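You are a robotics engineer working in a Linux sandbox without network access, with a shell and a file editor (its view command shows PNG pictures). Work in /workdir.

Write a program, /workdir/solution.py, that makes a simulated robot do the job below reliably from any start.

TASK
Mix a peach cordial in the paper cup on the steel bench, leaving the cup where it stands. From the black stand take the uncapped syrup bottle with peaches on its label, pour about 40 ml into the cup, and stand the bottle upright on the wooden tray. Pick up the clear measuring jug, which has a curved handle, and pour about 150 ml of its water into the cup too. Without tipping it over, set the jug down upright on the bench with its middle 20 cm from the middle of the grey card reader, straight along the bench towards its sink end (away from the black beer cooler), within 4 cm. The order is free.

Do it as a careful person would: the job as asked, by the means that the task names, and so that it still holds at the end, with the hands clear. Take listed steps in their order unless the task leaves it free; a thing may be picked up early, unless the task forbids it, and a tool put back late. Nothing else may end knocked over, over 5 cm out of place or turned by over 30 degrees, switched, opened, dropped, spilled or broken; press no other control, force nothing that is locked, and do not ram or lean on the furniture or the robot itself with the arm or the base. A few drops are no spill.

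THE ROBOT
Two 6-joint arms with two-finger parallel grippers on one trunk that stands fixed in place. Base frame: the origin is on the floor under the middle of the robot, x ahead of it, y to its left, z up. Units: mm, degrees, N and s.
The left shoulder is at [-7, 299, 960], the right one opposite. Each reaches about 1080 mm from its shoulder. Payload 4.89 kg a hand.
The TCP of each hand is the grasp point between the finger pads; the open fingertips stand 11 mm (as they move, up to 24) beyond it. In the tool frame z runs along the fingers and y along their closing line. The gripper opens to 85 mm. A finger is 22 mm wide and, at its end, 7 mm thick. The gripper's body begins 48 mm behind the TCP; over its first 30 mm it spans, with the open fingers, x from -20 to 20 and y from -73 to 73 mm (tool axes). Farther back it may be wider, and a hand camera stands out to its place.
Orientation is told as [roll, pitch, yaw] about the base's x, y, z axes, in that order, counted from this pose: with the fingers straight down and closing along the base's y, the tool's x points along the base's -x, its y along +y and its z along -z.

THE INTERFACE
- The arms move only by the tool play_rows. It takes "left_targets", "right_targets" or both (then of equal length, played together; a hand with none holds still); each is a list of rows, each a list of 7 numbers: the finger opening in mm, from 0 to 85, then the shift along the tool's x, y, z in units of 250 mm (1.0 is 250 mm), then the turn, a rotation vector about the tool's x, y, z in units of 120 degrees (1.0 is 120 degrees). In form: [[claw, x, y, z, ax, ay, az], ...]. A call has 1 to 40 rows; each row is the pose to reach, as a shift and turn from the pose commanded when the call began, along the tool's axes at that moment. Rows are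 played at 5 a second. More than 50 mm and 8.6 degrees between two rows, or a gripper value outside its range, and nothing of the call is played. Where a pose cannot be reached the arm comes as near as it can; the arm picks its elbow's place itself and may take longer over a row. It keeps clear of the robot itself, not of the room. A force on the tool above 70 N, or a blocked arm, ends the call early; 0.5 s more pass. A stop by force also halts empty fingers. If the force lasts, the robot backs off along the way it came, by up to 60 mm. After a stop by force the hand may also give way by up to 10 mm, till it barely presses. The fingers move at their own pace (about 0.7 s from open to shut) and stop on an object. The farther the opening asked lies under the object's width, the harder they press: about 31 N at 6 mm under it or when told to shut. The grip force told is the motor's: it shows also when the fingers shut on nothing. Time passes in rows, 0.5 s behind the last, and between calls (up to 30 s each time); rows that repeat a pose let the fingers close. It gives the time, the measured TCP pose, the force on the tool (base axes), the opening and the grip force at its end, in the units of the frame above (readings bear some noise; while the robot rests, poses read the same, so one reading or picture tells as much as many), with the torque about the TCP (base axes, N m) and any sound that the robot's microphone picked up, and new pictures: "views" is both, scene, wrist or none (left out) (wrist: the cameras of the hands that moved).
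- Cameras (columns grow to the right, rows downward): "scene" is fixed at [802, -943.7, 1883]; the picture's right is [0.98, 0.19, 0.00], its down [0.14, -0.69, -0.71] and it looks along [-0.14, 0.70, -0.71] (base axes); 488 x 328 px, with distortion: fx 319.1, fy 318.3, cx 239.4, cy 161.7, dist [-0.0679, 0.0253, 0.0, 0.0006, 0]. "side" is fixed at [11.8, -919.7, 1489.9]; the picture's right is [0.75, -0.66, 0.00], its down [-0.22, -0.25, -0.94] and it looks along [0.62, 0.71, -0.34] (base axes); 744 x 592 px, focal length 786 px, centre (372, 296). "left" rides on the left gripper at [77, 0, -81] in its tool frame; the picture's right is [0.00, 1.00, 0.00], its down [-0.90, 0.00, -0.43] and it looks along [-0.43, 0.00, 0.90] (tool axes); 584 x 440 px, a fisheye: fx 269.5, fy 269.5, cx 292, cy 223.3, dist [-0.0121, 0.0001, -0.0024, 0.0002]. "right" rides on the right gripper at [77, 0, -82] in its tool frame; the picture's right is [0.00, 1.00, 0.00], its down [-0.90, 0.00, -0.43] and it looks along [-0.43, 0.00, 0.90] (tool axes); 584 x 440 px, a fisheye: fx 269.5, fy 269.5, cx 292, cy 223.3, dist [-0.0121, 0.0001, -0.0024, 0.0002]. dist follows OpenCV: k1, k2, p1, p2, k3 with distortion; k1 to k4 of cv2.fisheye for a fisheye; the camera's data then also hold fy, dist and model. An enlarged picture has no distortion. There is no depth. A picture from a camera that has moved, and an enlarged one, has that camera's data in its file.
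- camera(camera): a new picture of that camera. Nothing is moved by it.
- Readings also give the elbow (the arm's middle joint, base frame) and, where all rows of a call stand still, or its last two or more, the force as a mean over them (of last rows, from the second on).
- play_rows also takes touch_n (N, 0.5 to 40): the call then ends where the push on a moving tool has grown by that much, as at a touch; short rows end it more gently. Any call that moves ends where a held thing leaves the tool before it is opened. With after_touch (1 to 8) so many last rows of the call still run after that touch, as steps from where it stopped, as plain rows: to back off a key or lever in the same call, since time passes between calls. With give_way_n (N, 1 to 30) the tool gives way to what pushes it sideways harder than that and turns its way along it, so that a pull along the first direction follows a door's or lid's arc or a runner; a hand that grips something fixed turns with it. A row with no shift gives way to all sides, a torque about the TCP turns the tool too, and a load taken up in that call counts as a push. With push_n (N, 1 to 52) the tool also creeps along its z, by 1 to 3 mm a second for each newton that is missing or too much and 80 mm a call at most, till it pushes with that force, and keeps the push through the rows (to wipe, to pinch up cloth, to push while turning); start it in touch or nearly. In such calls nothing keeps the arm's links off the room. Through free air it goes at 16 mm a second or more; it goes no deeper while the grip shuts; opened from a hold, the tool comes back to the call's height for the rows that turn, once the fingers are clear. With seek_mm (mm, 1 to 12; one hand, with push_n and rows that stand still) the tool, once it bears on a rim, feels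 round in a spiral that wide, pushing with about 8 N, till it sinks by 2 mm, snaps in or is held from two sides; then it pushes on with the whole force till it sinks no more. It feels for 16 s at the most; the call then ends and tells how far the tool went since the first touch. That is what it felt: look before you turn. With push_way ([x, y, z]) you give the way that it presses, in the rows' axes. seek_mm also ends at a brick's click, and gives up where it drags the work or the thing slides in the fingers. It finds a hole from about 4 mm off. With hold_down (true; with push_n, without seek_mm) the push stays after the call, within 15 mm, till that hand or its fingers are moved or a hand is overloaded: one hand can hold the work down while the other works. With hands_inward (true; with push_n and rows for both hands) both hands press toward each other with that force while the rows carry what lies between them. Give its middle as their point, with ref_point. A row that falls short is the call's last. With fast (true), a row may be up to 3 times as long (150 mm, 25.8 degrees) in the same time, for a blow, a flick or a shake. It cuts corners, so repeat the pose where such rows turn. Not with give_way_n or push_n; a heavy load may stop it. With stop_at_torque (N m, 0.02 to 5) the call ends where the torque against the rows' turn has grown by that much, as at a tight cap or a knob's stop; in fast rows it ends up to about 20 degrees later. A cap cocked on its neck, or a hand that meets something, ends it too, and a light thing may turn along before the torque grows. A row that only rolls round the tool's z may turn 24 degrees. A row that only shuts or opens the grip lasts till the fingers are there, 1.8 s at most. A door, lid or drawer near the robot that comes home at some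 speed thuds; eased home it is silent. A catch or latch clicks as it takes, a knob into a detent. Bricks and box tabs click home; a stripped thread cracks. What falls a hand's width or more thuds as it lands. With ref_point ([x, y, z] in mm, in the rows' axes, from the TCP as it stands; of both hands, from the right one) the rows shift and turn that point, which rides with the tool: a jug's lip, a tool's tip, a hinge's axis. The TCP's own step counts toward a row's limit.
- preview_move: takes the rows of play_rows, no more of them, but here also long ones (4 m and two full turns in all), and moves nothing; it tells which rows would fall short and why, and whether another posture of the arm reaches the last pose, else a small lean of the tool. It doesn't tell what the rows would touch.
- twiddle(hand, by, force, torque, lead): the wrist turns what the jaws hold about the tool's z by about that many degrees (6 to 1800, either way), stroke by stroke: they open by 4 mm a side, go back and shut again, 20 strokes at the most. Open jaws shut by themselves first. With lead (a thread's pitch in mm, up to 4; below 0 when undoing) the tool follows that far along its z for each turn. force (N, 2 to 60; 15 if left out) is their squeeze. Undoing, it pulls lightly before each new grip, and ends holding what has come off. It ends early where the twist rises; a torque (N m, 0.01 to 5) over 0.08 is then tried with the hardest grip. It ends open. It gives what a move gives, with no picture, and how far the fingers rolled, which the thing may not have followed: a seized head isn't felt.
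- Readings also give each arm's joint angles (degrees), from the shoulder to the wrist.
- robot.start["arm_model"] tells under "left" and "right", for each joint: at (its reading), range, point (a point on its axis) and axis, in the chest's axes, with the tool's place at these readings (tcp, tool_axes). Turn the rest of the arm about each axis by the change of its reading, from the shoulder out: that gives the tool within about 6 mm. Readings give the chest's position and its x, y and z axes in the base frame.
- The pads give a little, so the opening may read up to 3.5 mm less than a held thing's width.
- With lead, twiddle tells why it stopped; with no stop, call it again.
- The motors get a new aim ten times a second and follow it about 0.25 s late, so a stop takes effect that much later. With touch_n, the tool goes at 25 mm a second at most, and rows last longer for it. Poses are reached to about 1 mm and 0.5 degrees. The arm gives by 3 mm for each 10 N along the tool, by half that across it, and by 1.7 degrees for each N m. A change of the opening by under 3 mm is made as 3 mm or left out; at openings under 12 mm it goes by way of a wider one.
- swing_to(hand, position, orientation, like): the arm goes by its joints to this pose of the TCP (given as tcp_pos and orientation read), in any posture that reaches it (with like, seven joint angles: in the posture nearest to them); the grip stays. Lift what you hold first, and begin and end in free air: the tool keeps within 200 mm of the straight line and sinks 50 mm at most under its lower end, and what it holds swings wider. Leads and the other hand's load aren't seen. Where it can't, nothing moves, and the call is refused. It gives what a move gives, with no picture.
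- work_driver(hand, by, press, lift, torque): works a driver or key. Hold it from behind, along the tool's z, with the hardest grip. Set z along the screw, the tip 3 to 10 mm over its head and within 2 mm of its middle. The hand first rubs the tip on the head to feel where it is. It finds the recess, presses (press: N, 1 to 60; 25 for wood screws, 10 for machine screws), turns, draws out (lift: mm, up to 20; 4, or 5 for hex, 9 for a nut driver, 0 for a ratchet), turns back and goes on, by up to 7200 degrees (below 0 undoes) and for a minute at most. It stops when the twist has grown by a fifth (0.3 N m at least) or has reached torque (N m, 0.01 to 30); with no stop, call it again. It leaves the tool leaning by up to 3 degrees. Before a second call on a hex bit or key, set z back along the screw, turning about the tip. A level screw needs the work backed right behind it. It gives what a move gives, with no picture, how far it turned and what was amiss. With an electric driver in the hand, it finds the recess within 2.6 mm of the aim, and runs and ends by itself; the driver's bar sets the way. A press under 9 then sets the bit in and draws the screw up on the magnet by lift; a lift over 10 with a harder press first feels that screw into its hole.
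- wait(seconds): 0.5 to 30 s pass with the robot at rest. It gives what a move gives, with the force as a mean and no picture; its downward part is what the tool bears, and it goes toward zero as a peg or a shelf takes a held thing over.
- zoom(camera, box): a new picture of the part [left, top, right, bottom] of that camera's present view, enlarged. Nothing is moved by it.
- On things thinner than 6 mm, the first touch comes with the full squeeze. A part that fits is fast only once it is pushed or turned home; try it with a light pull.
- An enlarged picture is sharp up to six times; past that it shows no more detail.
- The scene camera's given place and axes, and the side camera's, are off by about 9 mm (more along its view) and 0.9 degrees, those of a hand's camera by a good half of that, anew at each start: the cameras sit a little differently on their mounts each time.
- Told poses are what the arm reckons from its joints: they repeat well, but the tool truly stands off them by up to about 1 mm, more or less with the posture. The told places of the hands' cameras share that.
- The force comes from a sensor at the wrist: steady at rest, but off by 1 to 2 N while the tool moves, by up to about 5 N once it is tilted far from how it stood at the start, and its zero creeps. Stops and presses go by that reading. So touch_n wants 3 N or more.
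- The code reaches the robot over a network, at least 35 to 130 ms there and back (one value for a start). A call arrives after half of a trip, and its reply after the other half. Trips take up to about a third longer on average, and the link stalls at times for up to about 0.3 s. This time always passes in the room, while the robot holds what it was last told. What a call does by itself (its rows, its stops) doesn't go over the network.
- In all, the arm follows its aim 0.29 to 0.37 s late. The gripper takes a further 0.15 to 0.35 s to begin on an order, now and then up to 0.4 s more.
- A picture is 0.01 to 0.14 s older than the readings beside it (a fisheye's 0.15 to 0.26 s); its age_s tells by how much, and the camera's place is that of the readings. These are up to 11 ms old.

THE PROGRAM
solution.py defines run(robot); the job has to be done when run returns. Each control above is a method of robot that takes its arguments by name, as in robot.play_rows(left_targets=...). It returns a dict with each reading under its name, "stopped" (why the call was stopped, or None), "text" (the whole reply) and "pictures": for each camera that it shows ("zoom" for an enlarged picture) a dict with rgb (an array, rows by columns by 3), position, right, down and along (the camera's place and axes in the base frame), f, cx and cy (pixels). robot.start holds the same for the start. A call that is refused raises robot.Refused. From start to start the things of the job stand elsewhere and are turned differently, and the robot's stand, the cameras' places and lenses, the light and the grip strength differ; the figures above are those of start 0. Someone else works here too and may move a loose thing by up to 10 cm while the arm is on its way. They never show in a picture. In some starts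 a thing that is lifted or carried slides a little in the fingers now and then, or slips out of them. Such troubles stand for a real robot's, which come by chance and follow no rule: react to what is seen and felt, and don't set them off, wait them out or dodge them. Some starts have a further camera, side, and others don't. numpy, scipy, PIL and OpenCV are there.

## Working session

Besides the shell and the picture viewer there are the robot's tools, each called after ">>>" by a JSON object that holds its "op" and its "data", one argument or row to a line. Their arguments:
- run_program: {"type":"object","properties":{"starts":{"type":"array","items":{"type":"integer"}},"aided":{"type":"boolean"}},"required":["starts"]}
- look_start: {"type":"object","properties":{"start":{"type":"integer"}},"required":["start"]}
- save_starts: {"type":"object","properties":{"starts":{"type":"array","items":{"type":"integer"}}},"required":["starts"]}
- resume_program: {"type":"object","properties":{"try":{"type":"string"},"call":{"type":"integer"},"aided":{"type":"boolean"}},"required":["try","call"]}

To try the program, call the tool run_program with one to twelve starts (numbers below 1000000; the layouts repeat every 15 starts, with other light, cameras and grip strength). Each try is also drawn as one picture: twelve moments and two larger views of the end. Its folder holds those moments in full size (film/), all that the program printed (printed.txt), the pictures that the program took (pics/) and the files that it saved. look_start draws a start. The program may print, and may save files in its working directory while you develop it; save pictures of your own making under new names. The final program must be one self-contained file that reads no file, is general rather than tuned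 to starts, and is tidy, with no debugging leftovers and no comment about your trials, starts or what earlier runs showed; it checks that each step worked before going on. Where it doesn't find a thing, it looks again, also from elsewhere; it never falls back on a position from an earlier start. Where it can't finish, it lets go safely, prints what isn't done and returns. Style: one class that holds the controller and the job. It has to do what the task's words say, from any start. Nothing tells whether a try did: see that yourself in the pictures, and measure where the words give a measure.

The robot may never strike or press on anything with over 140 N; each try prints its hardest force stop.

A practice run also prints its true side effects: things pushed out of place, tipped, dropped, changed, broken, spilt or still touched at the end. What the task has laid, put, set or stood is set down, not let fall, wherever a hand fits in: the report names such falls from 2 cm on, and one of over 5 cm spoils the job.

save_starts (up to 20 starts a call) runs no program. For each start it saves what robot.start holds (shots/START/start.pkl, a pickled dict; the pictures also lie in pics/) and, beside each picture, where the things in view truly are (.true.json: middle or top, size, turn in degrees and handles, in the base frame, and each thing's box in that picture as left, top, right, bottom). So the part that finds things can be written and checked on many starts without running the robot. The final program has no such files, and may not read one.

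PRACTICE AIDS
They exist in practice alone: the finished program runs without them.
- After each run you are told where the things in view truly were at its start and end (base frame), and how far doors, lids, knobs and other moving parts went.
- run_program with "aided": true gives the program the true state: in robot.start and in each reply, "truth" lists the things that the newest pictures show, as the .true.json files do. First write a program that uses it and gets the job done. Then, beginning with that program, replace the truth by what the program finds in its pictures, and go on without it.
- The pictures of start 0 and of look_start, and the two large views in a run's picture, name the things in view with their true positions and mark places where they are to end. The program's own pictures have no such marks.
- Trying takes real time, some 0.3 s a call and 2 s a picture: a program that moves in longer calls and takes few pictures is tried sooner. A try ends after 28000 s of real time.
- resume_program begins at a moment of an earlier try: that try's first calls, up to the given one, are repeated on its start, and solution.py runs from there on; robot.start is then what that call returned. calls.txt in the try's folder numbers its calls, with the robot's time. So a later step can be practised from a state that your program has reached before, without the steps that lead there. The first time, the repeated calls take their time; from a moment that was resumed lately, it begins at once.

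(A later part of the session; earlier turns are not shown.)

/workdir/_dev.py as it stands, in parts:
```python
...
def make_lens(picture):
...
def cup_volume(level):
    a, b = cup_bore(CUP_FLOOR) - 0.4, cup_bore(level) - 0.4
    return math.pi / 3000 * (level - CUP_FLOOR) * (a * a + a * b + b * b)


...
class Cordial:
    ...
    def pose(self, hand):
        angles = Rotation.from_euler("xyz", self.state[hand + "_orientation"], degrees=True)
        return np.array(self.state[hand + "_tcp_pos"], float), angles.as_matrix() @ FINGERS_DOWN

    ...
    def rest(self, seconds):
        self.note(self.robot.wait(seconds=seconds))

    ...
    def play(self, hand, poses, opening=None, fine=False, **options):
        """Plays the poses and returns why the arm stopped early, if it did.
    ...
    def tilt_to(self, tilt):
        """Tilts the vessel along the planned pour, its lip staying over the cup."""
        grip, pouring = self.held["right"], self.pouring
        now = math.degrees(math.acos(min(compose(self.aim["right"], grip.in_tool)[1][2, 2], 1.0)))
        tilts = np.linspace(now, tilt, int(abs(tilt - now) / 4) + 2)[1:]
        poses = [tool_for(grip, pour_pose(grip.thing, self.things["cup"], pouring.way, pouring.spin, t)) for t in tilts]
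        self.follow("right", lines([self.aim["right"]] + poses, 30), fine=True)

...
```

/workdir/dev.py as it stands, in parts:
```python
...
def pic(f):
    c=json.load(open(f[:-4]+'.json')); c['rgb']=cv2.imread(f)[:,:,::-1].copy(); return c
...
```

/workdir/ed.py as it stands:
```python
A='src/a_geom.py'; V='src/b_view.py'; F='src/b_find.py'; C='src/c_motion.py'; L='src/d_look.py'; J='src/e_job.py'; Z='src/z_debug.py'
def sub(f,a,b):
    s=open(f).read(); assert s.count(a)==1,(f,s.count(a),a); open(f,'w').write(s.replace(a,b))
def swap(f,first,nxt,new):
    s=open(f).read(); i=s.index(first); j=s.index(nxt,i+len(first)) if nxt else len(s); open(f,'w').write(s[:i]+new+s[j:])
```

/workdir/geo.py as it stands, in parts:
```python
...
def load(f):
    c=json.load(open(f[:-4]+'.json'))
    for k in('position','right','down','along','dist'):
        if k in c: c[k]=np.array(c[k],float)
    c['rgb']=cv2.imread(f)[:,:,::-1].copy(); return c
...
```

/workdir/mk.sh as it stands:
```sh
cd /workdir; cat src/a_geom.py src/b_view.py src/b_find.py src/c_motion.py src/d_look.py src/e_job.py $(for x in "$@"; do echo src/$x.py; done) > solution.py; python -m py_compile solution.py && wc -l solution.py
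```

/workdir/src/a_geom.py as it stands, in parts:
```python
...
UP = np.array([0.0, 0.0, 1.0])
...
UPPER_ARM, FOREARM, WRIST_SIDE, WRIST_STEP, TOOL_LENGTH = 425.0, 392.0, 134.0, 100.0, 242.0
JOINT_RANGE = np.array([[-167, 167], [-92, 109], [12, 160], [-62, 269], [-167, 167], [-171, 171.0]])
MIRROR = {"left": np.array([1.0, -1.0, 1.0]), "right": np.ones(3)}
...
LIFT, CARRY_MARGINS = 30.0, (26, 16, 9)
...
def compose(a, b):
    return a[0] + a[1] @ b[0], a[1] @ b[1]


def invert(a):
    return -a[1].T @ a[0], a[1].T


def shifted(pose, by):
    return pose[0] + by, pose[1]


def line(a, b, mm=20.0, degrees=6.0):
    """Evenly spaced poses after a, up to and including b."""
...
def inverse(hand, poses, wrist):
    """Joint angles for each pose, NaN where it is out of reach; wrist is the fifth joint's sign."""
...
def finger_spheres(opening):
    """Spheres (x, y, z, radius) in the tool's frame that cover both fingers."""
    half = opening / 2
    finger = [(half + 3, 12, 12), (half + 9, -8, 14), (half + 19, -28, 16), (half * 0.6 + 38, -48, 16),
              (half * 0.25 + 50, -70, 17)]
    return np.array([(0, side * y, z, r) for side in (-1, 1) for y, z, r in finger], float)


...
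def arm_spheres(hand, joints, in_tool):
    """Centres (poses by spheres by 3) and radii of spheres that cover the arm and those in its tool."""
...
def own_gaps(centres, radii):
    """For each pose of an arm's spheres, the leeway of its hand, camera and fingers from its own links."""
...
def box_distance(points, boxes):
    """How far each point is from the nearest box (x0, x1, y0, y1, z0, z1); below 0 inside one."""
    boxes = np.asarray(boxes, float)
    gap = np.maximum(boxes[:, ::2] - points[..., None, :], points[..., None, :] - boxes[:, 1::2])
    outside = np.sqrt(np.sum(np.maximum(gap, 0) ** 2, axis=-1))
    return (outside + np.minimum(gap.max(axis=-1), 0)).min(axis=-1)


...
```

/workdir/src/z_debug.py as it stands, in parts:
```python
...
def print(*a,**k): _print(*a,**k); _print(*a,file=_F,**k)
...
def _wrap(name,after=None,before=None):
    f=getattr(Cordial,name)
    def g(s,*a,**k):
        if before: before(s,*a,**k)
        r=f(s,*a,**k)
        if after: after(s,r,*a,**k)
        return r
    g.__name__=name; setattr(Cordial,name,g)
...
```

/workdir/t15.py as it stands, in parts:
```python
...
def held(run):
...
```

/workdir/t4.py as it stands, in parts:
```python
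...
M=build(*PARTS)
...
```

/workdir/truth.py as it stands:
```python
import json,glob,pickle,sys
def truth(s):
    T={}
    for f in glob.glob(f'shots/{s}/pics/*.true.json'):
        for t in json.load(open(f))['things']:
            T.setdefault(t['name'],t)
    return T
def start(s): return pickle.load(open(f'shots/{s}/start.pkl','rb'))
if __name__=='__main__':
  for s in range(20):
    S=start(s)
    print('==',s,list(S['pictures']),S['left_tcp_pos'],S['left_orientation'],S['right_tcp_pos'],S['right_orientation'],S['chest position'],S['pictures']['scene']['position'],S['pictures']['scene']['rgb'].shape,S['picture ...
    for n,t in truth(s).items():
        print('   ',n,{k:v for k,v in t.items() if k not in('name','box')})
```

```bash
cd /workdir && for s in 113 115 116 118; do echo == $s; cat runs/027_start$s/log.txt | cut -c1-330; done
```

```text
== 113
[38] see jug 0.22 [ 605.9 -475.8] 94 err [1.6 0.8] -1 
[38] see bottle 0.58 [718.9 380.5] 0 err [ 2.9 -0.5] 
[60] room [363. 237.   0.] 0.0 cpu 12
[90] IN HAND bottle [  0.3   0.1 -19.1] tilt 0 told 0 z 29 w 29.2
[91] SLID bottle [-18.   0.]
[93] IN HAND bottle [ 0.9 -0.7 -1.3] tilt 0 told 0 z 29 w 29.2
[93] picked bottle left w 29.2 N 6.9
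[122] carried 7.4/18 7.8/18 7.5/18 7.3/18
[128] release left [768.8  20.9 903.7] 28.4
[151] see bottle 0.83 [773.6  21.7] 0 err [3.6 4.7] 
[154] see bottle 0.82 [773.   21.9] 0 err [3.  4.9] 
[160] see bottle 0.81 [774.   22.9] 0 err [4.  5.9] 
[168] IN HAND bottle [-6.7 -0.6  0.3] tilt 0 told 0 z 0 w 73.2
[171] picked bottle right w 73.2 N 6.8
[198] carried 3.9/-0 4.0/-0 4.0/-0
[206] way 160 -90
 81.2:0(27) 89.2:0(27) 89.9:0(26) 90.6:0(27) 91.3:0(27) 92.0:0(27) 92.7:0(26) 93.4:0(27) 94.1:0(27) 94.8:0(26) 95.5:0(27) 96.2:0(26) 96.9:0(29) 97.6:7(84) 98.0:14(92) 98.1:23(98) 97.9:30(92)
 88.7:37(94)
[266] IN HAND bottle [-10.8  -0.7  -7. ] tilt 3 told 0 z 82 w 73.2
[268] SLID bottle [-7.5  0. ]
[269] IN HAND bottle [-11.1  -0.1   0.2] tilt 3 told 0 z 83 w 73.2
[290] carried 3.6/-0 3.0/8 3.0/8 3.1/8 3.7/8
[298] touch [0.0, -6.7, -0.4] z 10
[299] release right [ 930.8 -468.7  910.5] 73.2
[301] MOVED bottle [ 922. -475. 1069.] -> [ 929. -470. 1067.] yaw -115.0 -115.0 tilt 0 tcp dist [990, 14]
[312] see tray 0.62 [ 932.6 -466.1] 88 err [7.6 2.9] 1 
[316] see bottle 0.81 [ 934.  -469.9] 0 err [5.  0.1] 
[323] see jug 0.75 [ 607.9 -476.9] 96 err [ 3.6 -0.3] 1 
[329] see jug 0.50 [ 607.9 -476.9] 96 err [ 3.6 -0.3] 1 
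[336] MOVED jug [ 604.3 -476.6  972. ] -> [ 606.8 -478.7  972. ] yaw 95.0 93.0 tilt 0 tcp dist [865, 96]
[343] picked jug right w 10.0 N 5.4
[358] IN HAND jug [  0.9   1.2 -10.3] tilt 3 told 0 z 29 w 9.6
[359] SLID jug [-6.  0.]
[360] IN HAND jug [ 0.9  0.9 -4.6] tilt 3 told 0 z 30 w 9.6
[394] carried 3.6/6 3.5/6 2.9/6 2.5/6 2.6/6 2.1/6
[402] way 330 180
 43.8:35(95) 51.8:35(94) 52.8:35(94) 53.8:35(94) 54.8:34(94) 55.8:34(94) 56.8:31(91) 57.8:-(23)
 49.8:47(97) 57.8:48(99) 58.8:56(89) 59.8:65(90) 60.8:80(87) 61.8:94(93) 62.7:113(91) 63.1:128(90) 63.2:140(96) 63.3:148(96) 63.5:155(98) 63.6:160(98) 63.9:164(98) 64.2:169(96) 64.5:174(96) 64.8:180(99)
 55.6:183(97)
[502] SLID jug [-10.   0.]
[506] carried 1.2/6 1.3/6 1.2/6 1.0/6 1.7/6 2.0/6 2.5/10 2.5/10
[515] release right [603.1 -38.6 904.1] 9.6
[517] MOVED jug [603.  -37.6 974. ] -> [604.2 -41.6 972. ] yaw 82.0 83.0 tilt 0 tcp dist [549, 99]
[529] see jug 0.79 [607.1 -38.6] 83 err [2.9 2.9] 0 
Done: 37 ml of syrup and 145 ml of water.
[542] end cpu 41
== 115
[39] see cup 0.56 [373.7  67.5] 0 err [ 0.7 -1.5] 
[39] see jug 0.38 [ 541.2 -358.1] 98 err [0.1 0.5] 0 
[39] see bottle 0.53 [612.8 432.4] 0 err [-3.2  1.4] 
[58] room [261. 285.   0.] 0.0 cpu 11
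[70] see bottle 0.83 [613.4 428.2] 0 err [-2.6 -2.8] 
[88] picked bottle left w 31.6 N 6.2
[112] IN HAND bottle [-1.1 -1.5 -7.1] tilt 1 told 0 z 29 w 29.6
[112] touch [1.2, 1.4, -5.5] z 29
[114] SLID bottle [-4.5  0. ]
[115] IN HAND bottle [-1.1 -1.5 -3. ] tilt 1 told 0 z 29 w 29.6
[126] carried 5.7/-0 5.7/-0 5.6/4 5.5/4 5.7/4
[132] release left [531.7 -20.3 903.4] 29.6
[135] MOVED bottle [ 530.  -21. 1059.] -> [ 533.  -23. 1058.] yaw -104.0 -104.0 tilt 0 tcp dist [134, 423]
[165] see bottle 0.83 [536.9 -21.5] 0 err [3.9 1.5] 
[174] MOVED bottle [ 533.  -23. 1058.] -> [ 536.  -24. 1058.] yaw -104.0 -105.0 tilt 0 tcp dist [450, 18]
[175] IN HAND bottle [ -3.2   0.2 -26. ] tilt 0 told 0 z 30 w 76.0
[177] SLID bottle [-25.5   0. ]
[178] IN HAND bottle [-3.3  0.3 -0.6] tilt 0 told 0 z 5 w 76.0
[186] release right [538.  -20.9 900.6] 76.0
add syrup: the bottle has slipped in the right hand
[208] see bottle 0.83 [540.  -22.9] 0 err [4.  1.1] 
[217] MOVED bottle [ 536.  -24. 1058.] -> [ 539.  -25. 1058.] yaw -104.0 -105.0 tilt 0 tcp dist [452, 18]
[220] picked bottle right w 76.0 N 7.4
[235] carried 4.0/-0
[241] way 150 -90
 80.2:0(28) 88.2:0(26) 88.9:0(27) 89.6:0(27) 90.3:0(28) 91.0:0(27) 91.7:0(27) 92.4:0(26) 93.1:0(26) 93.8:0(26) 94.5:0(27) 95.2:0(27) 95.9:0(25) 96.6:0(25) 97.3:-(26)
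 89.3:10(94) 97.3:10(94) 97.9:17(96) 98.0:25(94) 98.0:31(97)
 88.8:41(91)
[330] carried 3.2/-0 4.4/-0 4.7/-0 3.4/-0 4.4/-0
[338] touch [-3.1, -0.6, -1.4] z 9
[339] release right [ 841.6 -363.2  908.9] 76.0
[395] IN HAND jug [  4.5  -2.6 -18.3] tilt 13 told 0 z 31 w 14.8
[397] IN HAND jug [ 1.4 -2.2 -6.2] tilt 3 told 0 z 30 w 9.6
[397] SLID jug [-4.  0.]
[398] IN HAND jug [ 1.4 -1.9 -1.1] tilt 3 told 0 z 30 w 9.6
[398] picked jug right w 9.6 N 4.3
[435] IN HAND jug [ 1.  -6.8 -6.5] tilt 3 told 0 z 29 w 10.0
[443] carried 4.0/4 2.6/4 2.5/4 2.5/4 2.7/4
[448] way 350 180
 48.6:37(95) 56.6:34(98) 57.6:-(33)
 49.6:52(96)[463] SLID jug [-7.  0.]
 57.6:55(96) 58.6:62(79) 59.6:74(91) 60.6:89(92) 61.6:104(93) 62.3:120(94) 62.8:136(92) 63.0:150(92) 63.1:156(95) 63.2:162(97) 63.5:169(97) 63.8:175(97) 64.1:180(96) 64.4:184(99)
 55.2:188(97)
[532] SLID jug [-11.   0.]
[533] IN HAND jug [ 0.9 -6.4 -2.3] tilt 4 told 0 z 29 w 9.6
[533] carried 1.5/7 1.3/7 0.6/7 0.8/7 1.3/11
[542] release right [682.  -65.6 904.3] 9.6
[544] MOVED jug [685.8 -59.9 975. ] -> [684.4 -61.3 972. ] yaw 132.0 130.0 tilt 0 tcp dist [609, 99]
Done: 41 ml of syrup and 147 ml of water.
[570] end cpu 43
== 116
[37] see jug 0.41 [ 550.1 -471.4] 5 err [ 0.7 -0.1] 0 
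[37] see bottle 0.59 [771.4 378.4] 0 err [ 5.4 -2.6] 
[57] room [411. 240.   0.] 0.0 cpu 12
[84] picked bottle left w 31.3 N 7.0
[96] IN HAND bottle [-2.8  0.5 -5.3] tilt 0 told 0 z 30 w 30.4
[96] touch [0.5, -1.3, -5.2] z 30
[97] SLID bottle [-4.5  0. ]
[99] IN HAND bottle [-2.6  0.7 -0.3] tilt 0 told 0 z 30 w 30.4
[106] carried 5.3/-0 5.4/4 5.7/4
[113] touch [1.4, -1.5, -3.0] z 1
[115] release left [816.3 159.8 900.7] 30.4
[158] picked bottle right w 76.9 N 6.5
[177] carried 7.0/-0 6.9/-0
[185] way 180 -90
 81.6:0(27) 89.6:0(27) 90.3:0(25) 91.0:0(26) 91.7:0(25) 92.4:0(26) 93.1:0(25) 93.8:0(26) 94.5:0(25) 95.2:0(25) 95.9:0(27) 96.6:0(25) 97.3:0(21) 98.0:-(39)
 90.0:13(93) 98.0:9(91) 98.5:16(97) 98.7:21(93) 98.7:25(97) 98.7:32(98)
 89.5:41(93)
[286] carried 7.3/-0 7.9/-0 8.1/-0 8.1/-0 8.3/-0 7.9/-0 8.0/-0
[294] touch [1.2, -3.9, -5.6] z 9
[295] release right [ 962.8 -476.   909.3] 76.9
[327] see jug 0.50 [ 550.6 -470.9] 6 err [1.3 0.4] 1 
[342] picked jug right w 9.6 N 4.1
[394] carried 4.6/-0 4.6/-0 5.0/-0 5.4/-0 5.6/-0 5.6/-0 6.0/-0
[399] way 120 180
 49.7:42(98) 57.7:41(98) 58.7:41(98) 59.7:37(99) 60.7:42(88) 61.7:-(30)
 53.7:60(99) 61.7:63(88) 62.7:68(92) 63.7:80(89) 64.7:92(87) 65.7:106(93) 66.4:119(94) 66.9:129(95) 67.3:139(96) 67.7:146(96) 68.0:153(96) 68.3:158(95) 68.6:163(97) 68.9:167(96) 69.2:173(98) 69.5:177(97) 69.8:179(98) 70.1:183(99) 70.4:188(98)
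 61.2:190(98)
[455] IN HAND jug [ 0.9 -2.2 -4.2] tilt 2 told 0 z 30 w 9.6
[474] touch [0.8, -2.6, -4.8] z 30
[477] touch [0.8, -2.6, -4.4] z 29
[479] touch [0.8, -2.6, -4.6] z 29
[482] touch [0.7, -2.5, -4.6] z 29
stand jug by reader: the right arm fell short
[510] carried 4.6/-0 4.5/-0 4.5/-0
[517] touch [0.4, -2.5, -2.9] z 5
[518] release right [ 624.1 -420.6  905.1] 9.6
[520] MOVED jug [ 623.  -423.2  974. ] -> [ 623.5 -420.   972. ] yaw -70.0 -72.0 tilt 0 tcp dist [827, 96]
Done: 41 ml of syrup and 149 ml of water.
[536] end cpu 42
== 118
[36] see jug 0.47 [ 641.3 -244.7] -90 err [-0.5  0.6] -1 
[36] see tray 0.72 [ 933.6 -369.5] 96 err [ 7.6 -3.5] 0 
[36] see bottle 0.55 [766.4 426.1] 0 err [ 0.4 -4.9] 
[54] room [411. 285.   0.] 0.0 cpu 12
[82] picked bottle left w 30.8 N 6.6
[127] IN HAND bottle [-1.6 -1.9 -3.3] tilt 1 told 0 z 30 w 29.7
[128] carried 6.4/-0 6.5/-0 6.9/-0 6.6/-0 5.8/-0 6.0/-0
[136] touch [0.3, -0.2, -3.9] z 4
[137] release left [545.3  71.  903.6] 29.7
[169] see bottle 0.79 [549.3  71.4] 0 err [5.3 4.4] 
[177] MOVED bottle [ 544.   67. 1058.] -> [ 547.   67. 1058.] yaw -104.0 -106.0 tilt 0 tcp dist [408, 19]
[177] IN HAND bottle [-5.3 -0.7  0.2] tilt 0 told 0 z 0 w 76.4
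[181] picked bottle right w 76.4 N 7.1
[203] carried 7.1/-0 7.5/-0
[211] way 350 90
 80.7:0(29) 88.7:0(30) 89.4:0(30) 90.1:0(29) 90.8:0(29) 91.5:0(29) 92.2:0(30) 92.9:0(29) 93.6:0(28) 94.3:0(29) 95.0:0(31) 95.7:0(29) 96.4:0(30) 97.1:0(30) 97.8:0(30) 98.5:6(61) 98.9:14(80) 99.0:21(80) 98.9:28(92)
 89.7:39(72)
[315] carried 7.3/-0 7.4/-0 7.1/-0 6.7/-0 7.0/-0 6.6/-0 6.5/-0 6.0/-0
[323] touch [2.8, 1.3, -3.8] z 10
[324] release right [ 933.6 -369.8  910. ] 75.7
[333] see tray 0.56 [ 930.7 -366.3] 97 err [ 4.7 -0.3] 1 
[366] picked jug right w 9.7 N 5.0
[377] carried 4.5/-0 4.6/-0
[384] touch [0.9, 2.0, -3.4] z 4
[386] release right [ 591.2 -244.1  904.6] 9.7
[388] MOVED jug [ 589.1 -246.1  974. ] -> [ 591.6 -243.4  972. ] yaw -119.0 -121.0 tilt 0 tcp dist [676, 95]
[423] IN HAND jug [ 1.5 -2.2 -3. ] tilt 2 told 0 z 30 w 9.9
[423] picked jug right w 9.9 N 5.1
add water: there is no way to pour from the jug
[455] carried 5.6/-0 5.5/-0 5.6/-0
[462] touch [3.3, 0.5, -4.1] z 4
[463] release right [591.3 -65.1 905. ] 9.9
[466] MOVED jug [589.6 -63.5 975. ] -> [590.7 -63.3 972. ] yaw 158.0 159.0 tilt 0 tcp dist [555, 96]
[496] MOVED jug [590.7 -63.3 972. ] -> [593.6 -61.5 972. ] yaw 159.0 158.0 tilt 0 tcp dist [558, 95]
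[501] IN HAND jug [ 1.2 -2.2 -3.9] tilt 3 told 0 z 29 w 9.9
[503] picked jug right w 9.9 N 5.1
[535] carried 6.2/-0 6.0/-0 5.7/-0 5.8/-0
[541] way 350 180
 45.0:38(89) 53.0:37(90) 54.0:37(89) 55.0:38(89) 56.0:32(96) 57.0:-(42)
 49.0:45(93) 57.0:52(98) 58.0:56(98) 59.0:65(87) 60.0:80(89) 61.0:96(91) 61.8:111(88) 62.3:125(97) 62.6:138(95) 62.8:150(92) 62.8:158(99) 62.8:162(91) 63.1:166(97) 63.4:168(99) 63.7:174(93) 64.0:179(95)
 54.8:182(97)
[622] SLID jug [-3.  0.]
[623] carried 4.4/-0 4.7/-0 4.4/-0 4.2/-0 4.2/3
[628] release right [768.5 -49.6 905.6] 9.7
Done: 39 ml of syrup and 143 ml of water.
[656] end cpu 52
```

```bash
cd /workdir && awk '$2>462 && $2<490' runs/027_start116/calls.txt | cut -c1-300; ls runs/027_start116 runs/027_start116/film
```

```text
302 462.6 s play_rows
303 464.2 s wait
304 464.3 s camera
305 469.9 s play_rows
306 471.4 s wait
307 471.5 s camera
308 474.3 s play_rows
309 475.8 s wait
310 475.9 s camera
311 476.8 s play_rows
312 478.4 s wait
313 478.4 s camera
314 479.4 s play_rows
315 480.9 s wait
316 481.0 s camera
317 481.9 s play_rows
318 483.5 s wait
319 483.5 s camera
320 487.6 s wait
321 487.6 s camera
322 489.6 s wait
runs/027_start116:
calls.txt
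film
film.png
log.txt
pics
printed.txt
solution.py

runs/027_start116/film:
00_0s.png
01_27s.png
02_63s.png
03_92s.png
04_117s.png
05_152s.png
06_183s.png
07_225s.png
08_281s.png
09_355s.png
10_445s.png
11_536s.png
```

```bash
cd /workdir && ls runs/027_start116/pics | grep png | tail -22 | tr '\n' ' '; cat > t40.py <<'E'
from t4 import *
import glob
fs=sorted(glob.glob('runs/027_start116/pics/*_right.png'))[-16:]
g=M.HANDLE_GRIPS
for f in fs:
    L=M.make_lens(pic(f)); tool=M.compose(L.pose,M.invert((M.CAMERA_PLACE,M.CAMERA_AXES)))
    out=[]
    for w in (1,-1):
        q=M.inverse('right',[tool],w)
        if not np.isnan(q).any():
            cen,rad=M.arm_spheres('right',q,M.finger_spheres(10)); out.append((q[0],M.own_gaps(cen,rad).round(),(M.box_distance(cen,M.TRUNK)-rad).min().round()))
    print(f[-14:],tool[0],tool[1][:,2],out)
E
python t40.py
```

```text
316_zoom.png 318_zoom.png 320_zoom.png 322_zoom.png 324_zoom.png 326_zoom.png 328_zoom.png 331_zoom.png 335_right.png 340_right.png 343_right.png 347_right.png 350_right.png 353_right.png 356_right.png 359_right.png 361_right.png 366_right.png 369_right.png 372_right.png 383_zoom.png 386_zoom.png /266_right.png [ 726.7 -133.3 1013.7] [ 0.6  0.6 -0.5] [(array([  0.6,  26.3, 110.6, 188.5,  52.9, 154.1]), array([143.]), np.float64(164.0)), (array([  0.6,  29.1,  78.6, -20.7, -52.9, -25.9]), array([126.]), np.float64(162.0))]
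/269_right.png [ 719.7 -108.6 1014.2] [ 0.7  0.4 -0.5] [(array([  8.5,  26.2, 111.6, 195.8,  71.7, 169. ]), array([134.]), np.float64(164.0)), (array([  8.5,  25.7,  82.5, -13.8, -71.7, -11. ]), array([137.]), np.float64(164.0))]
/278_right.png [ 684.7  -50.9 1151.3] [ 1.   0.1 -0.3] [(array([ 27.3,  22.7, 103.3, 199. , 112.5, 125.6]), array([140.]), np.float64(166.0)), (array([  27.3,   20.7,   75.8,  -10.5, -112.5,  -54.4]), array([142.]), np.float64(167.0))]
/292_right.png [ 681.1  -44.4 1159.8] [ 1.   0.1 -0.2] [(array([ 28.6,  23.4, 102.4, 200.5, 114.7, 121.9]), array([139.]), np.float64(165.0)), (array([  28.6,   20.6,   75.8,   -8.8, -114.7,  -58.1]), array([137.]), np.float64(167.0))]
/335_right.png [ 718.4 -108.8 1013.1] [ 0.8  0.4 -0.5] [(array([  8.5,  26.2, 111.9, 196.3,  71.6, 169.1]), array([133.]), np.float64(164.0)), (array([  8.5,  25.5,  83. , -13.3, -71.6, -10.9]), array([137.]), np.float64(164.0))]
/340_right.png [ 637.9 -138.8 1013.8] [ 0.7  0.5 -0.5] [(array([  2.7,  17.1, 125.9, 198. ,  60.3, 160.7]), array([130.]), np.float64(168.0)), (array([  2.7,  15.7,  97.3, -12.2, -60.3, -19.3]), array([138.]), np.float64(169.0))]
/343_right.png [ 516.2 -136.5 1013.1] [ 0.8  0.4 -0.5] [(array([  9.2,   5.5, 142.8, 206.4,  72.4, 169.4]), array([119.]), np.float64(171.0)), (array([  9.2,  -0.4, 115.4,  -6.9, -72.4, -10.6]), array([147.]), np.float64(171.0))]
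/347_right.png [ 480.2 -252.3 1013.4] [ 0.8  0.4 -0.5] [(array([-17.8, -11.3, 156.3, 195.4,  50.5, 152.2]), array([133.]), np.float64(170.0)), (array([-17.8, -11.7, 126.8, -14.5, -50.5, -27.8]), array([135.]), np.float64(169.0))]
/350_right.png [ 465.2 -301.4 1014.2] [ 0.7  0.4 -0.5] [(array([-33.2, -25.8, 158.9, 170.8,  39.3, 134.9]), array([142.]), np.float64(98.0)), (array([-33.2, -12.1, 129.3, -25.2, -39.3, -45.1]), array([116.]), np.float64(170.0))]
/353_right.png [ 465.5 -300.6 1013.6] [ 0.7  0.4 -0.5] [(array([-33. , -25.3, 159. , 171.6,  39.5, 135.2]), array([141.]), np.float64(100.0)), (array([-33. , -12.1, 129.3, -24.9, -39.5, -44.8]), array([116.]), np.float64(170.0))]
/356_right.png [ 465.5 -300.6 1013.6] [ 0.7  0.4 -0.5] [(array([-33. , -25.3, 159. , 171.6,  39.5, 135.2]), array([141.]), np.float64(100.0)), (array([-33. , -12.1, 129.3, -24.9, -39.5, -44.8]), array([116.]), np.float64(170.0))]
/359_right.png [ 465.5 -300.5 1013.6] [ 0.7  0.4 -0.5] [(array([-32.9, -25.3, 159. , 171.6,  39.5, 135.2]), array([141.]), np.float64(101.0)), (array([-32.9, -12.1, 129.3, -24.9, -39.5, -44.8]), array([116.]), np.float64(170.0))]
/361_right.png [ 465.5 -300.6 1013.6] [ 0.7  0.4 -0.5] [(array([-33. , -25.3, 159. , 171.6,  39.5, 135.2]), array([141.]), np.float64(100.0)), (array([-33. , -12.1, 129.3, -24.9, -39.5, -44.8]), array([116.]), np.float64(170.0))]
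/366_right.png [ 504.1 -397.9 1013.6] [ 0.8  0.4 -0.5] [(array([-45.5, -18.6, 154.1, 165.7,  34.9, 125.6]), array([173.]), np.float64(149.0)), (array([-45.5,  -3.3, 124.1, -29. , -34.9, -54.4]), array([115.]), np.float64(171.0))]
/369_right.png [ 559.4 -497.4 1012.8] [ 0.8  0.3 -0.5] [(array([-49.7,  -3.6, 143.8, 170.9,  35.6, 126. ]), array([169.]), np.float64(171.0)), (array([-49.7,   7.7, 112.4, -29.3, -35.6, -54. ]), array([114.]), np.float64(171.0))]
/372_right.png [ 651.3 -514.  1013.1] [ 0.8  0.3 -0.5] [(array([-41.1,  11.6, 129.9, 181.7,  40.7, 138.3]), array([154.]), np.float64(170.0)), (array([-41.1,  17.5,  97.7, -24.6, -40.7, -41.7]), array([120.]), np.float64(168.0))]
```

```bash
cd /workdir && python - <<'E'
from truth import start
s=start(0); print(s['arm_model']['right'])
from ed import *
sub(A,"[12, 160]","[12, 155]")
E
```

```text
{'at': [21.94, -9.0, 0.0, 68.87, 59.96, 89.85, 21.97], 'range': [[-170.0, 170.0], [-95.0, 112.0], [0.0, 0.0], [2.0, 164.0], [-66.0, 273.0], [-170.0, 170.0], [-175.0, 175.0]], 'point': [[60.0, -420.0, 0.0], [8.5, -292.0, 0.0], [8.5, -292.0, 0.0], [-4.3, -438.3, 419.8], [310.2, -311.7, 616.5], [262.8, -193.9, 616.5], [355.6, -156.2, 516.7]], 'axis': [[0.0, 0.0, 1.0], [-0.3736, 0.9276, 0.0], [0.0, 0.0, 0.0], [-0.3736, 0.9276, 0.0], [0.3736, -0.9276, 0.0], [-0.9276, -0.3736, -0.0015], [0.0004, 0.0029, -1.0]], 'slides': [False, False, False, False, False, False, False], 'tcp': [355.6, -155.8, 374.6], 'tool_axes': [[-1.0, 0.0005, -0.0004], [0.0005, 1.0, 0.0029], [0.0004, 0.0029, -1.0]]}
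```

```bash
cd /workdir && cat > src/x_weigh.py <<'E'

def _w(s):
    v=[]
    for k in range(3):
        s.rest(2.0); v.append(-s.state['right_mean force'][2])
    return np.mean(v),np.round(v,2),round(s.state['clock'])
_wrap('bring_to_cup',lambda s,r:(s.tilt_to(20),s.tilt_to(0),_L.update(w=_w(s))))
_wrap('stop_pouring',lambda s,r:print('WEIGH',s.held['right'].thing,_L['w'],(w:=_w(s)),'diff g',round((_L['w'][0]-w[0])/9.81e-3),'cup',round(cup_volume(s.level))))
E
sh mk.sh z_debug x_weigh
```

```text
1925 solution.py
```

>>> {"op": "run_program", "data": {
  "starts": [122,123,124,125,126,127],
  "aided": true
}}

```text
start 122: the program ran to its end; ended at 519 s after 329 calls; force stops 0; side effects: none; picture: runs/028_start122/film.png
truly, at the start (base frame, mm): peach syrup bottle middle [766.0, 481.0, 1058.0], turned -48.0 degrees; paper cup middle [573.0, 78.0, 956.0], turned 1.0 degrees; serving tray top [998.0, -336.0, 909.0], turned 91.0 degrees; measuring jug middle [579.0, -349.0, 972.0], turned 5.0 degrees; steel work bench top [770.0, -410.0, 900.0], turned -90.0 degrees; chilled water tap handle middle [553.0, 648.0, 1339.0], turned to 0.0 degrees (shut 0.0, open 48.0); water flow lever middle [585.0, 613.0, 1274.0], turned to 80.0 degrees (shut 0.0, open 90.0); beer tap handle middle [553.0, 733.0, 1345.0], turned to 0.0 degrees (shut 0.0, open 48.0); faceted tumbler middle [546.0, 651.0, 1021.0], turned -80.0 degrees; paper towel middle [569.0, 688.0, 971.0], its own corners [[496.0, 825.0, 973.0], [496.0, 569.0, 947.0], [642.0, 562.0, 950.0], [642.0, 825.0, 974.0]], 96% lying open; wooden sign holder middle [304.0, 982.0, 1228.0], turned -30.0 degrees; ham sandwich sign middle [306.0, 988.0, 1289.0], turned -30.0 degrees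; tall beer glass middle [688.0, 501.0, 979.0], turned 75.0 degrees; card reader enter key middle [514.0, -86.0, 925.0], slid to -0.0 (shut 0.0, open 2.0); card reader zero key middle [514.0, -69.0, 925.0], slid to -0.0 (shut 0.0, open 2.0); card reader nine key middle [531.0, -86.0, 928.0], slid to -0.0 (shut 0.0, open 2.0)
truly, at the end (base frame, mm): peach syrup bottle middle [1006.0, -340.0, 1067.0], turned -118.0 degrees; paper cup middle [573.0, 78.0, 956.0], turned 1.0 degrees; serving tray top [998.0, -336.0, 909.0], turned 91.0 degrees; measuring jug middle [592.0, -273.0, 972.0], turned -32.0 degrees; steel work bench top [770.0, -410.0, 900.0], turned -90.0 degrees
truly, parts that move: chilled water tap handle turns from 0 (shut) to 48 (open) degrees: 0 at the start, 0 to 0 on the way, 0 at the end; water flow lever turns from 0 (shut) to 90 (open) degrees: 80 at the start, 80 to 80 on the way, 80 at the end; beer tap handle turns from 0 (shut) to 48 (open) degrees: 0 at the start, 0 to 0 on the way, 0 at the end; card reader enter key slides from 0 (shut) to 2 (open) mm: -0 at the start, -0 to -0 on the way, -0 at the end; card reader zero key slides from 0 (shut) to 2 (open) mm: -0 at the start, -0 to -0 on the way, -0 at the end; card reader nine key slides from 0 (shut) to 2 (open) mm: -0 at the start, -0 to -0 on the way, -0 at the end; card reader cancel key slides from 0 (shut) to 2 (open) mm: -0 at the start, -0 to -0 on the way, -0 at the end; card reader seven key slides from 0 (shut) to 2 (open) mm: -0 at the start, -0 to -0 on the way, -0 at the end
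WEIGH bottle (8.123333333333335, array([8.1, 8.1, 8.1]), 193) (7.626666666666666, array([7.6, 7.7, 7.6]), 233) diff g 51 cup 36
WEIGH jug (5.03, array([5., 5., 5.]), 399) (3.466666666666667, array([3.5, 3.5, 3.5]), 450) diff g 159 cup 184
Done: 36 ml of syrup and 148 ml of water.

start 123: the program ran to its end; ended at 549 s after 326 calls; force stops 0; side effects: none; picture: runs/028_start123/film.png
truly, at the start (base frame, mm): peach syrup bottle middle [766.0, 431.0, 1058.0], turned -48.0 degrees; paper cup middle [552.0, 240.0, 956.0], turned -124.0 degrees; serving tray top [987.0, -404.0, 909.0], turned 94.0 degrees; measuring jug middle [568.0, -338.0, 972.0], turned 87.0 degrees; steel work bench top [770.0, -460.0, 900.0], turned -90.0 degrees; chilled water tap handle middle [553.0, 598.0, 1339.0], turned to 0.0 degrees (shut 0.0, open 48.0); water flow lever middle [585.0, 563.0, 1274.0], turned to 80.0 degrees (shut 0.0, open 90.0); beer tap handle middle [553.0, 683.0, 1345.0], turned to 0.0 degrees (shut 0.0, open 48.0); faceted tumbler middle [546.0, 601.0, 1021.0], turned -80.0 degrees; ham sandwich sign middle [306.0, 938.0, 1289.0], turned -30.0 degrees; wooden sign holder middle [304.0, 932.0, 1228.0], turned -30.0 degrees
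truly, at the end (base frame, mm): peach syrup bottle middle [985.0, -404.0, 1067.0], turned -130.0 degrees; paper cup middle [552.0, 240.0, 956.0], turned -124.0 degrees; serving tray top [987.0, -404.0, 909.0], turned 94.0 degrees; measuring jug middle [676.0, -243.0, 972.0], turned 109.0 degrees; steel work bench top [770.0, -460.0, 900.0], turned -90.0 degrees; water flow lever middle [585.0, 563.0, 1274.0], turned to 80.0 degrees (shut 0.0, open 90.0); chilled water tap handle middle [553.0, 598.0, 1339.0], turned to 0.0 degrees (shut 0.0, open 48.0)
truly, parts that move: chilled water tap handle turns from 0 (shut) to 48 (open) degrees: 0 at the start, 0 to 0 on the way, 0 at the end; water flow lever turns from 0 (shut) to 90 (open) degrees: 80 at the start, 80 to 80 on the way, 80 at the end; beer tap handle turns from 0 (shut) to 48 (open) degrees: 0 at the start, 0 to 0 on the way, 0 at the end; card reader zero key slides from 0 (shut) to 2 (open) mm: -0 at the start, -0 to -0 on the way, -0 at the end; card reader enter key slides from 0 (shut) to 2 (open) mm: -0 at the start, -0 to -0 on the way, -0 at the end; card reader nine key slides from 0 (shut) to 2 (open) mm: -0 at the start, -0 to -0 on the way, -0 at the end; card reader six key slides from 0 (shut) to 2 (open) mm: -0 at the start, -0 to -0 on the way, -0 at the end; card reader cancel key slides from 0 (shut) to 2 (open) mm: -0 at the start, -0 to -0 on the way, -0 at the end
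WEIGH bottle (4.296666666666667, array([4.3, 4.3, 4.3]), 186) (3.3200000000000003, array([3.3, 3.3, 3.3]), 233) diff g 100 cup 41
WEIGH jug (2.3666666666666667, array([2.4, 2.4, 2.4]), 415) (0.5666666666666668, array([0.5, 0.6, 0.6]), 463) diff g 183 cup 188
Done: 41 ml of syrup and 146 ml of water.

start 124: the program ran to its end; ended at 648 s after 383 calls; force stops 0; side effects: none; picture: runs/028_start124/film.png
truly, at the start (base frame, mm): peach syrup bottle middle [766.0, 381.0, 1058.0], turned -48.0 degrees; paper cup middle [701.0, 148.0, 956.0], turned -7.0 degrees; serving tray top [960.0, -475.0, 909.0], turned -90.0 degrees; measuring jug middle [617.0, -321.0, 972.0], turned 94.0 degrees; steel work bench top [770.0, -510.0, 900.0], turned -90.0 degrees; water flow lever middle [586.0, 513.0, 1274.0], turned to 80.0 degrees (shut 0.0, open 90.0); chilled water tap handle middle [553.0, 548.0, 1339.0], turned to 0.0 degrees (shut 0.0, open 48.0)
truly, at the end (base frame, mm): peach syrup bottle middle [964.0, -478.0, 1067.0], turned -130.0 degrees; paper cup middle [701.0, 148.0, 956.0], turned -7.0 degrees; serving tray top [960.0, -475.0, 909.0], turned -90.0 degrees; measuring jug middle [953.0, -162.0, 972.0], turned 68.0 degrees; steel work bench top [770.0, -510.0, 900.0], turned -90.0 degrees; chilled water tap handle middle [553.0, 548.0, 1339.0], turned to 0.0 degrees (shut 0.0, open 48.0); water flow lever middle [586.0, 513.0, 1274.0], turned to 80.0 degrees (shut 0.0, open 90.0)
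truly, parts that move: water flow lever turns from 0 (shut) to 90 (open) degrees: 80 at the start, 80 to 80 on the way, 80 at the end; chilled water tap handle turns from 0 (shut) to 48 (open) degrees: 0 at the start, 0 to 0 on the way, 0 at the end; card reader enter key slides from 0 (shut) to 2 (open) mm: -0 at the start, -0 to -0 on the way, -0 at the end; card reader nine key slides from 0 (shut) to 2 (open) mm: -0 at the start, -0 to -0 on the way, -0 at the end; card reader six key slides from 0 (shut) to 2 (open) mm: -0 at the start, -0 to -0 on the way, -0 at the end; card reader three key slides from 0 (shut) to 2 (open) mm: -0 at the start, -0 to -0 on the way, -0 at the end; card reader cancel key slides from 0 (shut) to 2 (open) mm: -0 at the start, -0 to -0 on the way, -0 at the end; card reader zero key slides from 0 (shut) to 2 (open) mm: -0 at the start, -0 to -0 on the way, -0 at the end
WEIGH bottle (6.176666666666667, array([6.2, 6.2, 6.2]), 201) (6.126666666666666, array([6.2, 6.1, 6.1]), 252) diff g 5 cup 43
WEIGH jug (6.076666666666667, array([6. , 6.1, 6.1]), 508) (4.743333333333333, array([4.7, 4.8, 4.8]), 560) diff g 136 cup 190
Done: 43 ml of syrup and 148 ml of water.

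start 125: the program ran to its end; ended at 557 s after 315 calls; force stops 0; side effects: none; picture: runs/028_start125/film.png
truly, at the start (base frame, mm): peach syrup bottle middle [766.0, 381.0, 1058.0], turned -48.0 degrees; paper cup middle [586.0, 190.0, 956.0], turned -82.0 degrees; serving tray top [966.0, -410.0, 909.0], turned -90.0 degrees; measuring jug middle [499.0, -366.0, 972.0], turned -84.0 degrees; steel work bench top [770.0, -510.0, 900.0], turned -90.0 degrees; card reader cancel key middle [489.0, -20.0, 925.0], slid to -0.0 (shut 0.0, open 2.0); card reader seven key middle [506.0, -20.0, 928.0], slid to -0.0 (shut 0.0, open 2.0); card reader four key middle [522.0, -20.0, 931.0], slid to -0.0 (shut 0.0, open 2.0); card reader zero key middle [489.0, -36.0, 925.0], slid to -0.0 (shut 0.0, open 2.0); card reader eight key middle [506.0, -36.0, 928.0], slid to -0.0 (shut 0.0, open 2.0); card reader one key middle [538.0, -20.0, 934.0], slid to -0.0 (shut 0.0, open 2.0); card reader five key middle [522.0, -36.0, 931.0], slid to -0.0 (shut 0.0, open 2.0); card reader enter key middle [489.0, -53.0, 925.0], slid to -0.0 (shut 0.0, open 2.0); card reader nine key middle [506.0, -53.0, 928.0], slid to -0.0 (shut 0.0, open 2.0); card reader two key middle [538.0, -36.0, 934.0], slid to -0.0 (shut 0.0, open 2.0); card reader six key middle [522.0, -53.0, 931.0], slid to -0.0 (shut 0.0, open 2.0)
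truly, at the end (base frame, mm): peach syrup bottle middle [972.0, -413.0, 1067.0], turned -110.0 degrees; paper cup middle [586.0, 190.0, 956.0], turned -82.0 degrees; serving tray top [966.0, -410.0, 909.0], turned -90.0 degrees; measuring jug middle [555.0, -234.0, 972.0], turned 169.0 degrees; steel work bench top [770.0, -510.0, 900.0], turned -90.0 degrees; chilled water tap handle middle [553.0, 548.0, 1339.0], turned to 0.0 degrees (shut 0.0, open 48.0); water flow lever middle [586.0, 513.0, 1274.0], turned to 80.0 degrees (shut 0.0, open 90.0)
truly, parts that move: card reader cancel key slides from 0 (shut) to 2 (open) mm: -0 at the start, -0 to -0 on the way, -0 at the end; card reader seven key slides from 0 (shut) to 2 (open) mm: -0 at the start, -0 to -0 on the way, -0 at the end; card reader four key slides from 0 (shut) to 2 (open) mm: -0 at the start, -0 to -0 on the way, -0 at the end; card reader zero key slides from 0 (shut) to 2 (open) mm: -0 at the start, -0 to -0 on the way, -0 at the end; card reader eight key slides from 0 (shut) to 2 (open) mm: -0 at the start, -0 to -0 on the way, -0 at the end; card reader one key slides from 0 (shut) to 2 (open) mm: -0 at the start, -0 to -0 on the way, -0 at the end; card reader five key slides from 0 (shut) to 2 (open) mm: -0 at the start, -0 to -0 on the way, -0 at the end; card reader enter key slides from 0 (shut) to 2 (open) mm: -0 at the start, -0 to -0 on the way, -0 at the end
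WEIGH bottle (8.873333333333335, array([8.9, 8.9, 8.9]), 190) (8.503333333333332, array([8.5, 8.5, 8.5]), 234) diff g 38 cup 42
WEIGH jug (6.583333333333333, array([6.6, 6.6, 6.6]), 423) (5.406666666666666, array([5.4, 5.4, 5.4]), 477) diff g 120 cup 190
Done: 42 ml of syrup and 148 ml of water.

start 126: the program ran to its end; ended at 576 s after 358 calls; force stops 0; side effects: none; picture: runs/028_start126/film.png
truly, at the start (base frame, mm): peach syrup bottle middle [766.0, 331.0, 1058.0], turned -48.0 degrees; paper cup middle [538.0, 152.0, 956.0], turned 81.0 degrees; serving tray top [917.0, -541.0, 909.0], turned -170.0 degrees; measuring jug middle [554.0, -199.0, 972.0], turned -120.0 degrees; steel work bench top [770.0, -560.0, 900.0], turned -90.0 degrees; card reader cancel key middle [625.0, 6.0, 925.0], slid to -0.0 (shut 0.0, open 2.0); card reader zero key middle [625.0, -10.0, 925.0], slid to -0.0 (shut 0.0, open 2.0); card reader enter key middle [625.0, -27.0, 925.0], slid to -0.0 (shut 0.0, open 2.0); card reader seven key middle [642.0, 6.0, 928.0], slid to -0.0 (shut 0.0, open 2.0); card reader eight key middle [642.0, -10.0, 928.0], slid to -0.0 (shut 0.0, open 2.0); card reader nine key middle [642.0, -27.0, 928.0], slid to -0.0 (shut 0.0, open 2.0); card reader four key middle [658.0, 6.0, 931.0], slid to -0.0 (shut 0.0, open 2.0); card reader five key middle [658.0, -10.0, 931.0], slid to -0.0 (shut 0.0, open 2.0); card reader six key middle [658.0, -27.0, 931.0], slid to -0.0 (shut 0.0, open 2.0); card reader one key middle [674.0, 6.0, 934.0], slid to -0.0 (shut 0.0, open 2.0); card reader two key middle [674.0, -10.0, 934.0], slid to -0.0 (shut 0.0, open 2.0)
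truly, at the end (base frame, mm): peach syrup bottle middle [923.0, -550.0, 1067.0], turned -74.0 degrees; paper cup middle [538.0, 152.0, 956.0], turned 81.0 degrees; serving tray top [917.0, -541.0, 909.0], turned -170.0 degrees; measuring jug middle [690.0, -208.0, 972.0], turned 179.0 degrees; steel work bench top [770.0, -560.0, 900.0], turned -90.0 degrees; chilled water tap handle middle [553.0, 498.0, 1339.0], turned to 0.0 degrees (shut 0.0, open 48.0); water flow lever middle [585.0, 463.0, 1274.0], turned to 80.0 degrees (shut 0.0, open 90.0); beer tap handle middle [553.0, 583.0, 1345.0], turned to 0.0 degrees (shut 0.0, open 48.0)
truly, parts that move: card reader cancel key slides from 0 (shut) to 2 (open) mm: -0 at the start, -0 to -0 on the way, -0 at the end; card reader zero key slides from 0 (shut) to 2 (open) mm: -0 at the start, -0 to -0 on the way, -0 at the end; card reader enter key slides from 0 (shut) to 2 (open) mm: -0 at the start, -0 to -0 on the way, -0 at the end; card reader seven key slides from 0 (shut) to 2 (open) mm: -0 at the start, -0 to -0 on the way, -0 at the end; card reader eight key slides from 0 (shut) to 2 (open) mm: -0 at the start, -0 to -0 on the way, -0 at the end; card reader nine key slides from 0 (shut) to 2 (open) mm: -0 at the start, -0 to -0 on the way, -0 at the end; card reader four key slides from 0 (shut) to 2 (open) mm: -0 at the start, -0 to -0 on the way, -0 at the end; card reader five key slides from 0 (shut) to 2 (open) mm: -0 at the start, -0 to -0 on the way, -0 at the end
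[82] IN HAND bottle [ -1.2  -0.1 -25.7] tilt 0 told 0 z 30 w 28.4
add syrup: the bottle has slipped in the left hand
WEIGH bottle (7.203333333333333, array([7.2, 7.2, 7.2]), 244) (6.866666666666666, array([6.8, 6.9, 6.9]), 291) diff g 34 cup 40
WEIGH jug (4.64, array([4.6, 4.6, 4.6]), 462) (3.6199999999999997, array([3.6, 3.6, 3.6]), 513) diff g 104 cup 187
Done: 40 ml of syrup and 146 ml of water.

start 127: the program ran to its end; ended at 534 s after 330 calls; force stops 0; side effects: none; picture: runs/028_start127/film.png
truly, at the start (base frame, mm): peach syrup bottle middle [766.0, 331.0, 1058.0], turned -48.0 degrees; paper cup middle [531.0, 121.0, 956.0], turned -44.0 degrees; serving tray top [960.0, -525.0, 909.0], turned -90.0 degrees; measuring jug middle [590.0, -496.0, 972.0], turned -174.0 degrees; steel work bench top [770.0, -560.0, 900.0], turned -90.0 degrees
truly, at the end (base frame, mm): peach syrup bottle middle [967.0, -527.0, 1067.0], turned -139.0 degrees; paper cup middle [531.0, 121.0, 956.0], turned -44.0 degrees; serving tray top [960.0, -525.0, 909.0], turned -90.0 degrees; measuring jug middle [818.0, -189.0, 972.0], turned 179.0 degrees; steel work bench top [770.0, -560.0, 900.0], turned -90.0 degrees; chilled water tap handle middle [553.0, 498.0, 1339.0], turned to 0.0 degrees (shut 0.0, open 48.0); water flow lever middle [585.0, 463.0, 1274.0], turned to 80.0 degrees (shut 0.0, open 90.0); beer tap handle middle [553.0, 583.0, 1345.0], turned to 0.0 degrees (shut 0.0, open 48.0)
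truly, parts that move: chilled water tap handle turns from 0 (shut) to 48 (open) degrees: 0 at the start, 0 to 0 on the way, 0 at the end; water flow lever turns from 0 (shut) to 90 (open) degrees: 80 at the start, 80 to 80 on the way, 80 at the end; beer tap handle turns from 0 (shut) to 48 (open) degrees: 0 at the start, 0 to 0 on the way, 0 at the end; beer flow lever turns from 0 (shut) to 90 (open) degrees: 80 at the start, 80 to 80 on the way, 80 at the end; card reader cancel key slides from 0 (shut) to 2 (open) mm: -0 at the start, -0 to -0 on the way, -0 at the end; card reader zero key slides from 0 (shut) to 2 (open) mm: -0 at the start, -0 to -0 on the way, -0 at the end; card reader seven key slides from 0 (shut) to 2 (open) mm: -0 at the start, -0 to -0 on the way, -0 at the end; card reader one key slides from 0 (shut) to 2 (open) mm: -0 at the start, -0 to -0 on the way, -0 at the end
WEIGH bottle (5.273333333333333, array([5.2, 5.3, 5.3]), 200) (4.873333333333334, array([4.9, 4.9, 4.9]), 245) diff g 41 cup 38
WEIGH jug (0.6166666666666667, array([0.6, 0.6, 0.6]), 418) (-0.3233333333333333, array([-0.3, -0.3, -0.3]), 467) diff g 96 cup 183
Done: 38 ml of syrup and 146 ml of water.
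```

```bash
cd /workdir && cat > src/x_weigh.py <<'E'

def _weigh(s):
    h='right'; load=s.held[h]; down=s.pose(h); up=shifted(down,9*UP); F=[]
    def f(): s.rest(1.0); F.append(-s.state['right_mean force'][2])
    for k in range(7):
        s.play(h,[down]*4,load.opening); f()
        s.play(h,[down]*4,0)
        if k==6: break
        s.play(h,line(down,up,4)); f(); s.play(h,line(up,down,3))
    F=np.array(F); W=(F[1::2]-(F[0:-1:2]+F[2::2])/2)/9.81e-3
    print('WEIGH',load.thing,W.round(),'mean',round(W.mean()),'cup',round(cup_volume(s.level)))
def _p(s,r,g):
    if 'right' in s.held:
        up=s.pose('right'); s.play('right',line(up,shifted(up,-(LIFT+s.held['right'].slip[2]*0)*UP),4)); _weigh(s); s.play('right',line(s.pose('right'),up,8))
_wrap('pick',_p)
_wrap('release',None,lambda s,h:h=='right' and h in s.held and _weigh(s))
E
sh mk.sh z_debug x_weigh
```

```text
1933 solution.py
```

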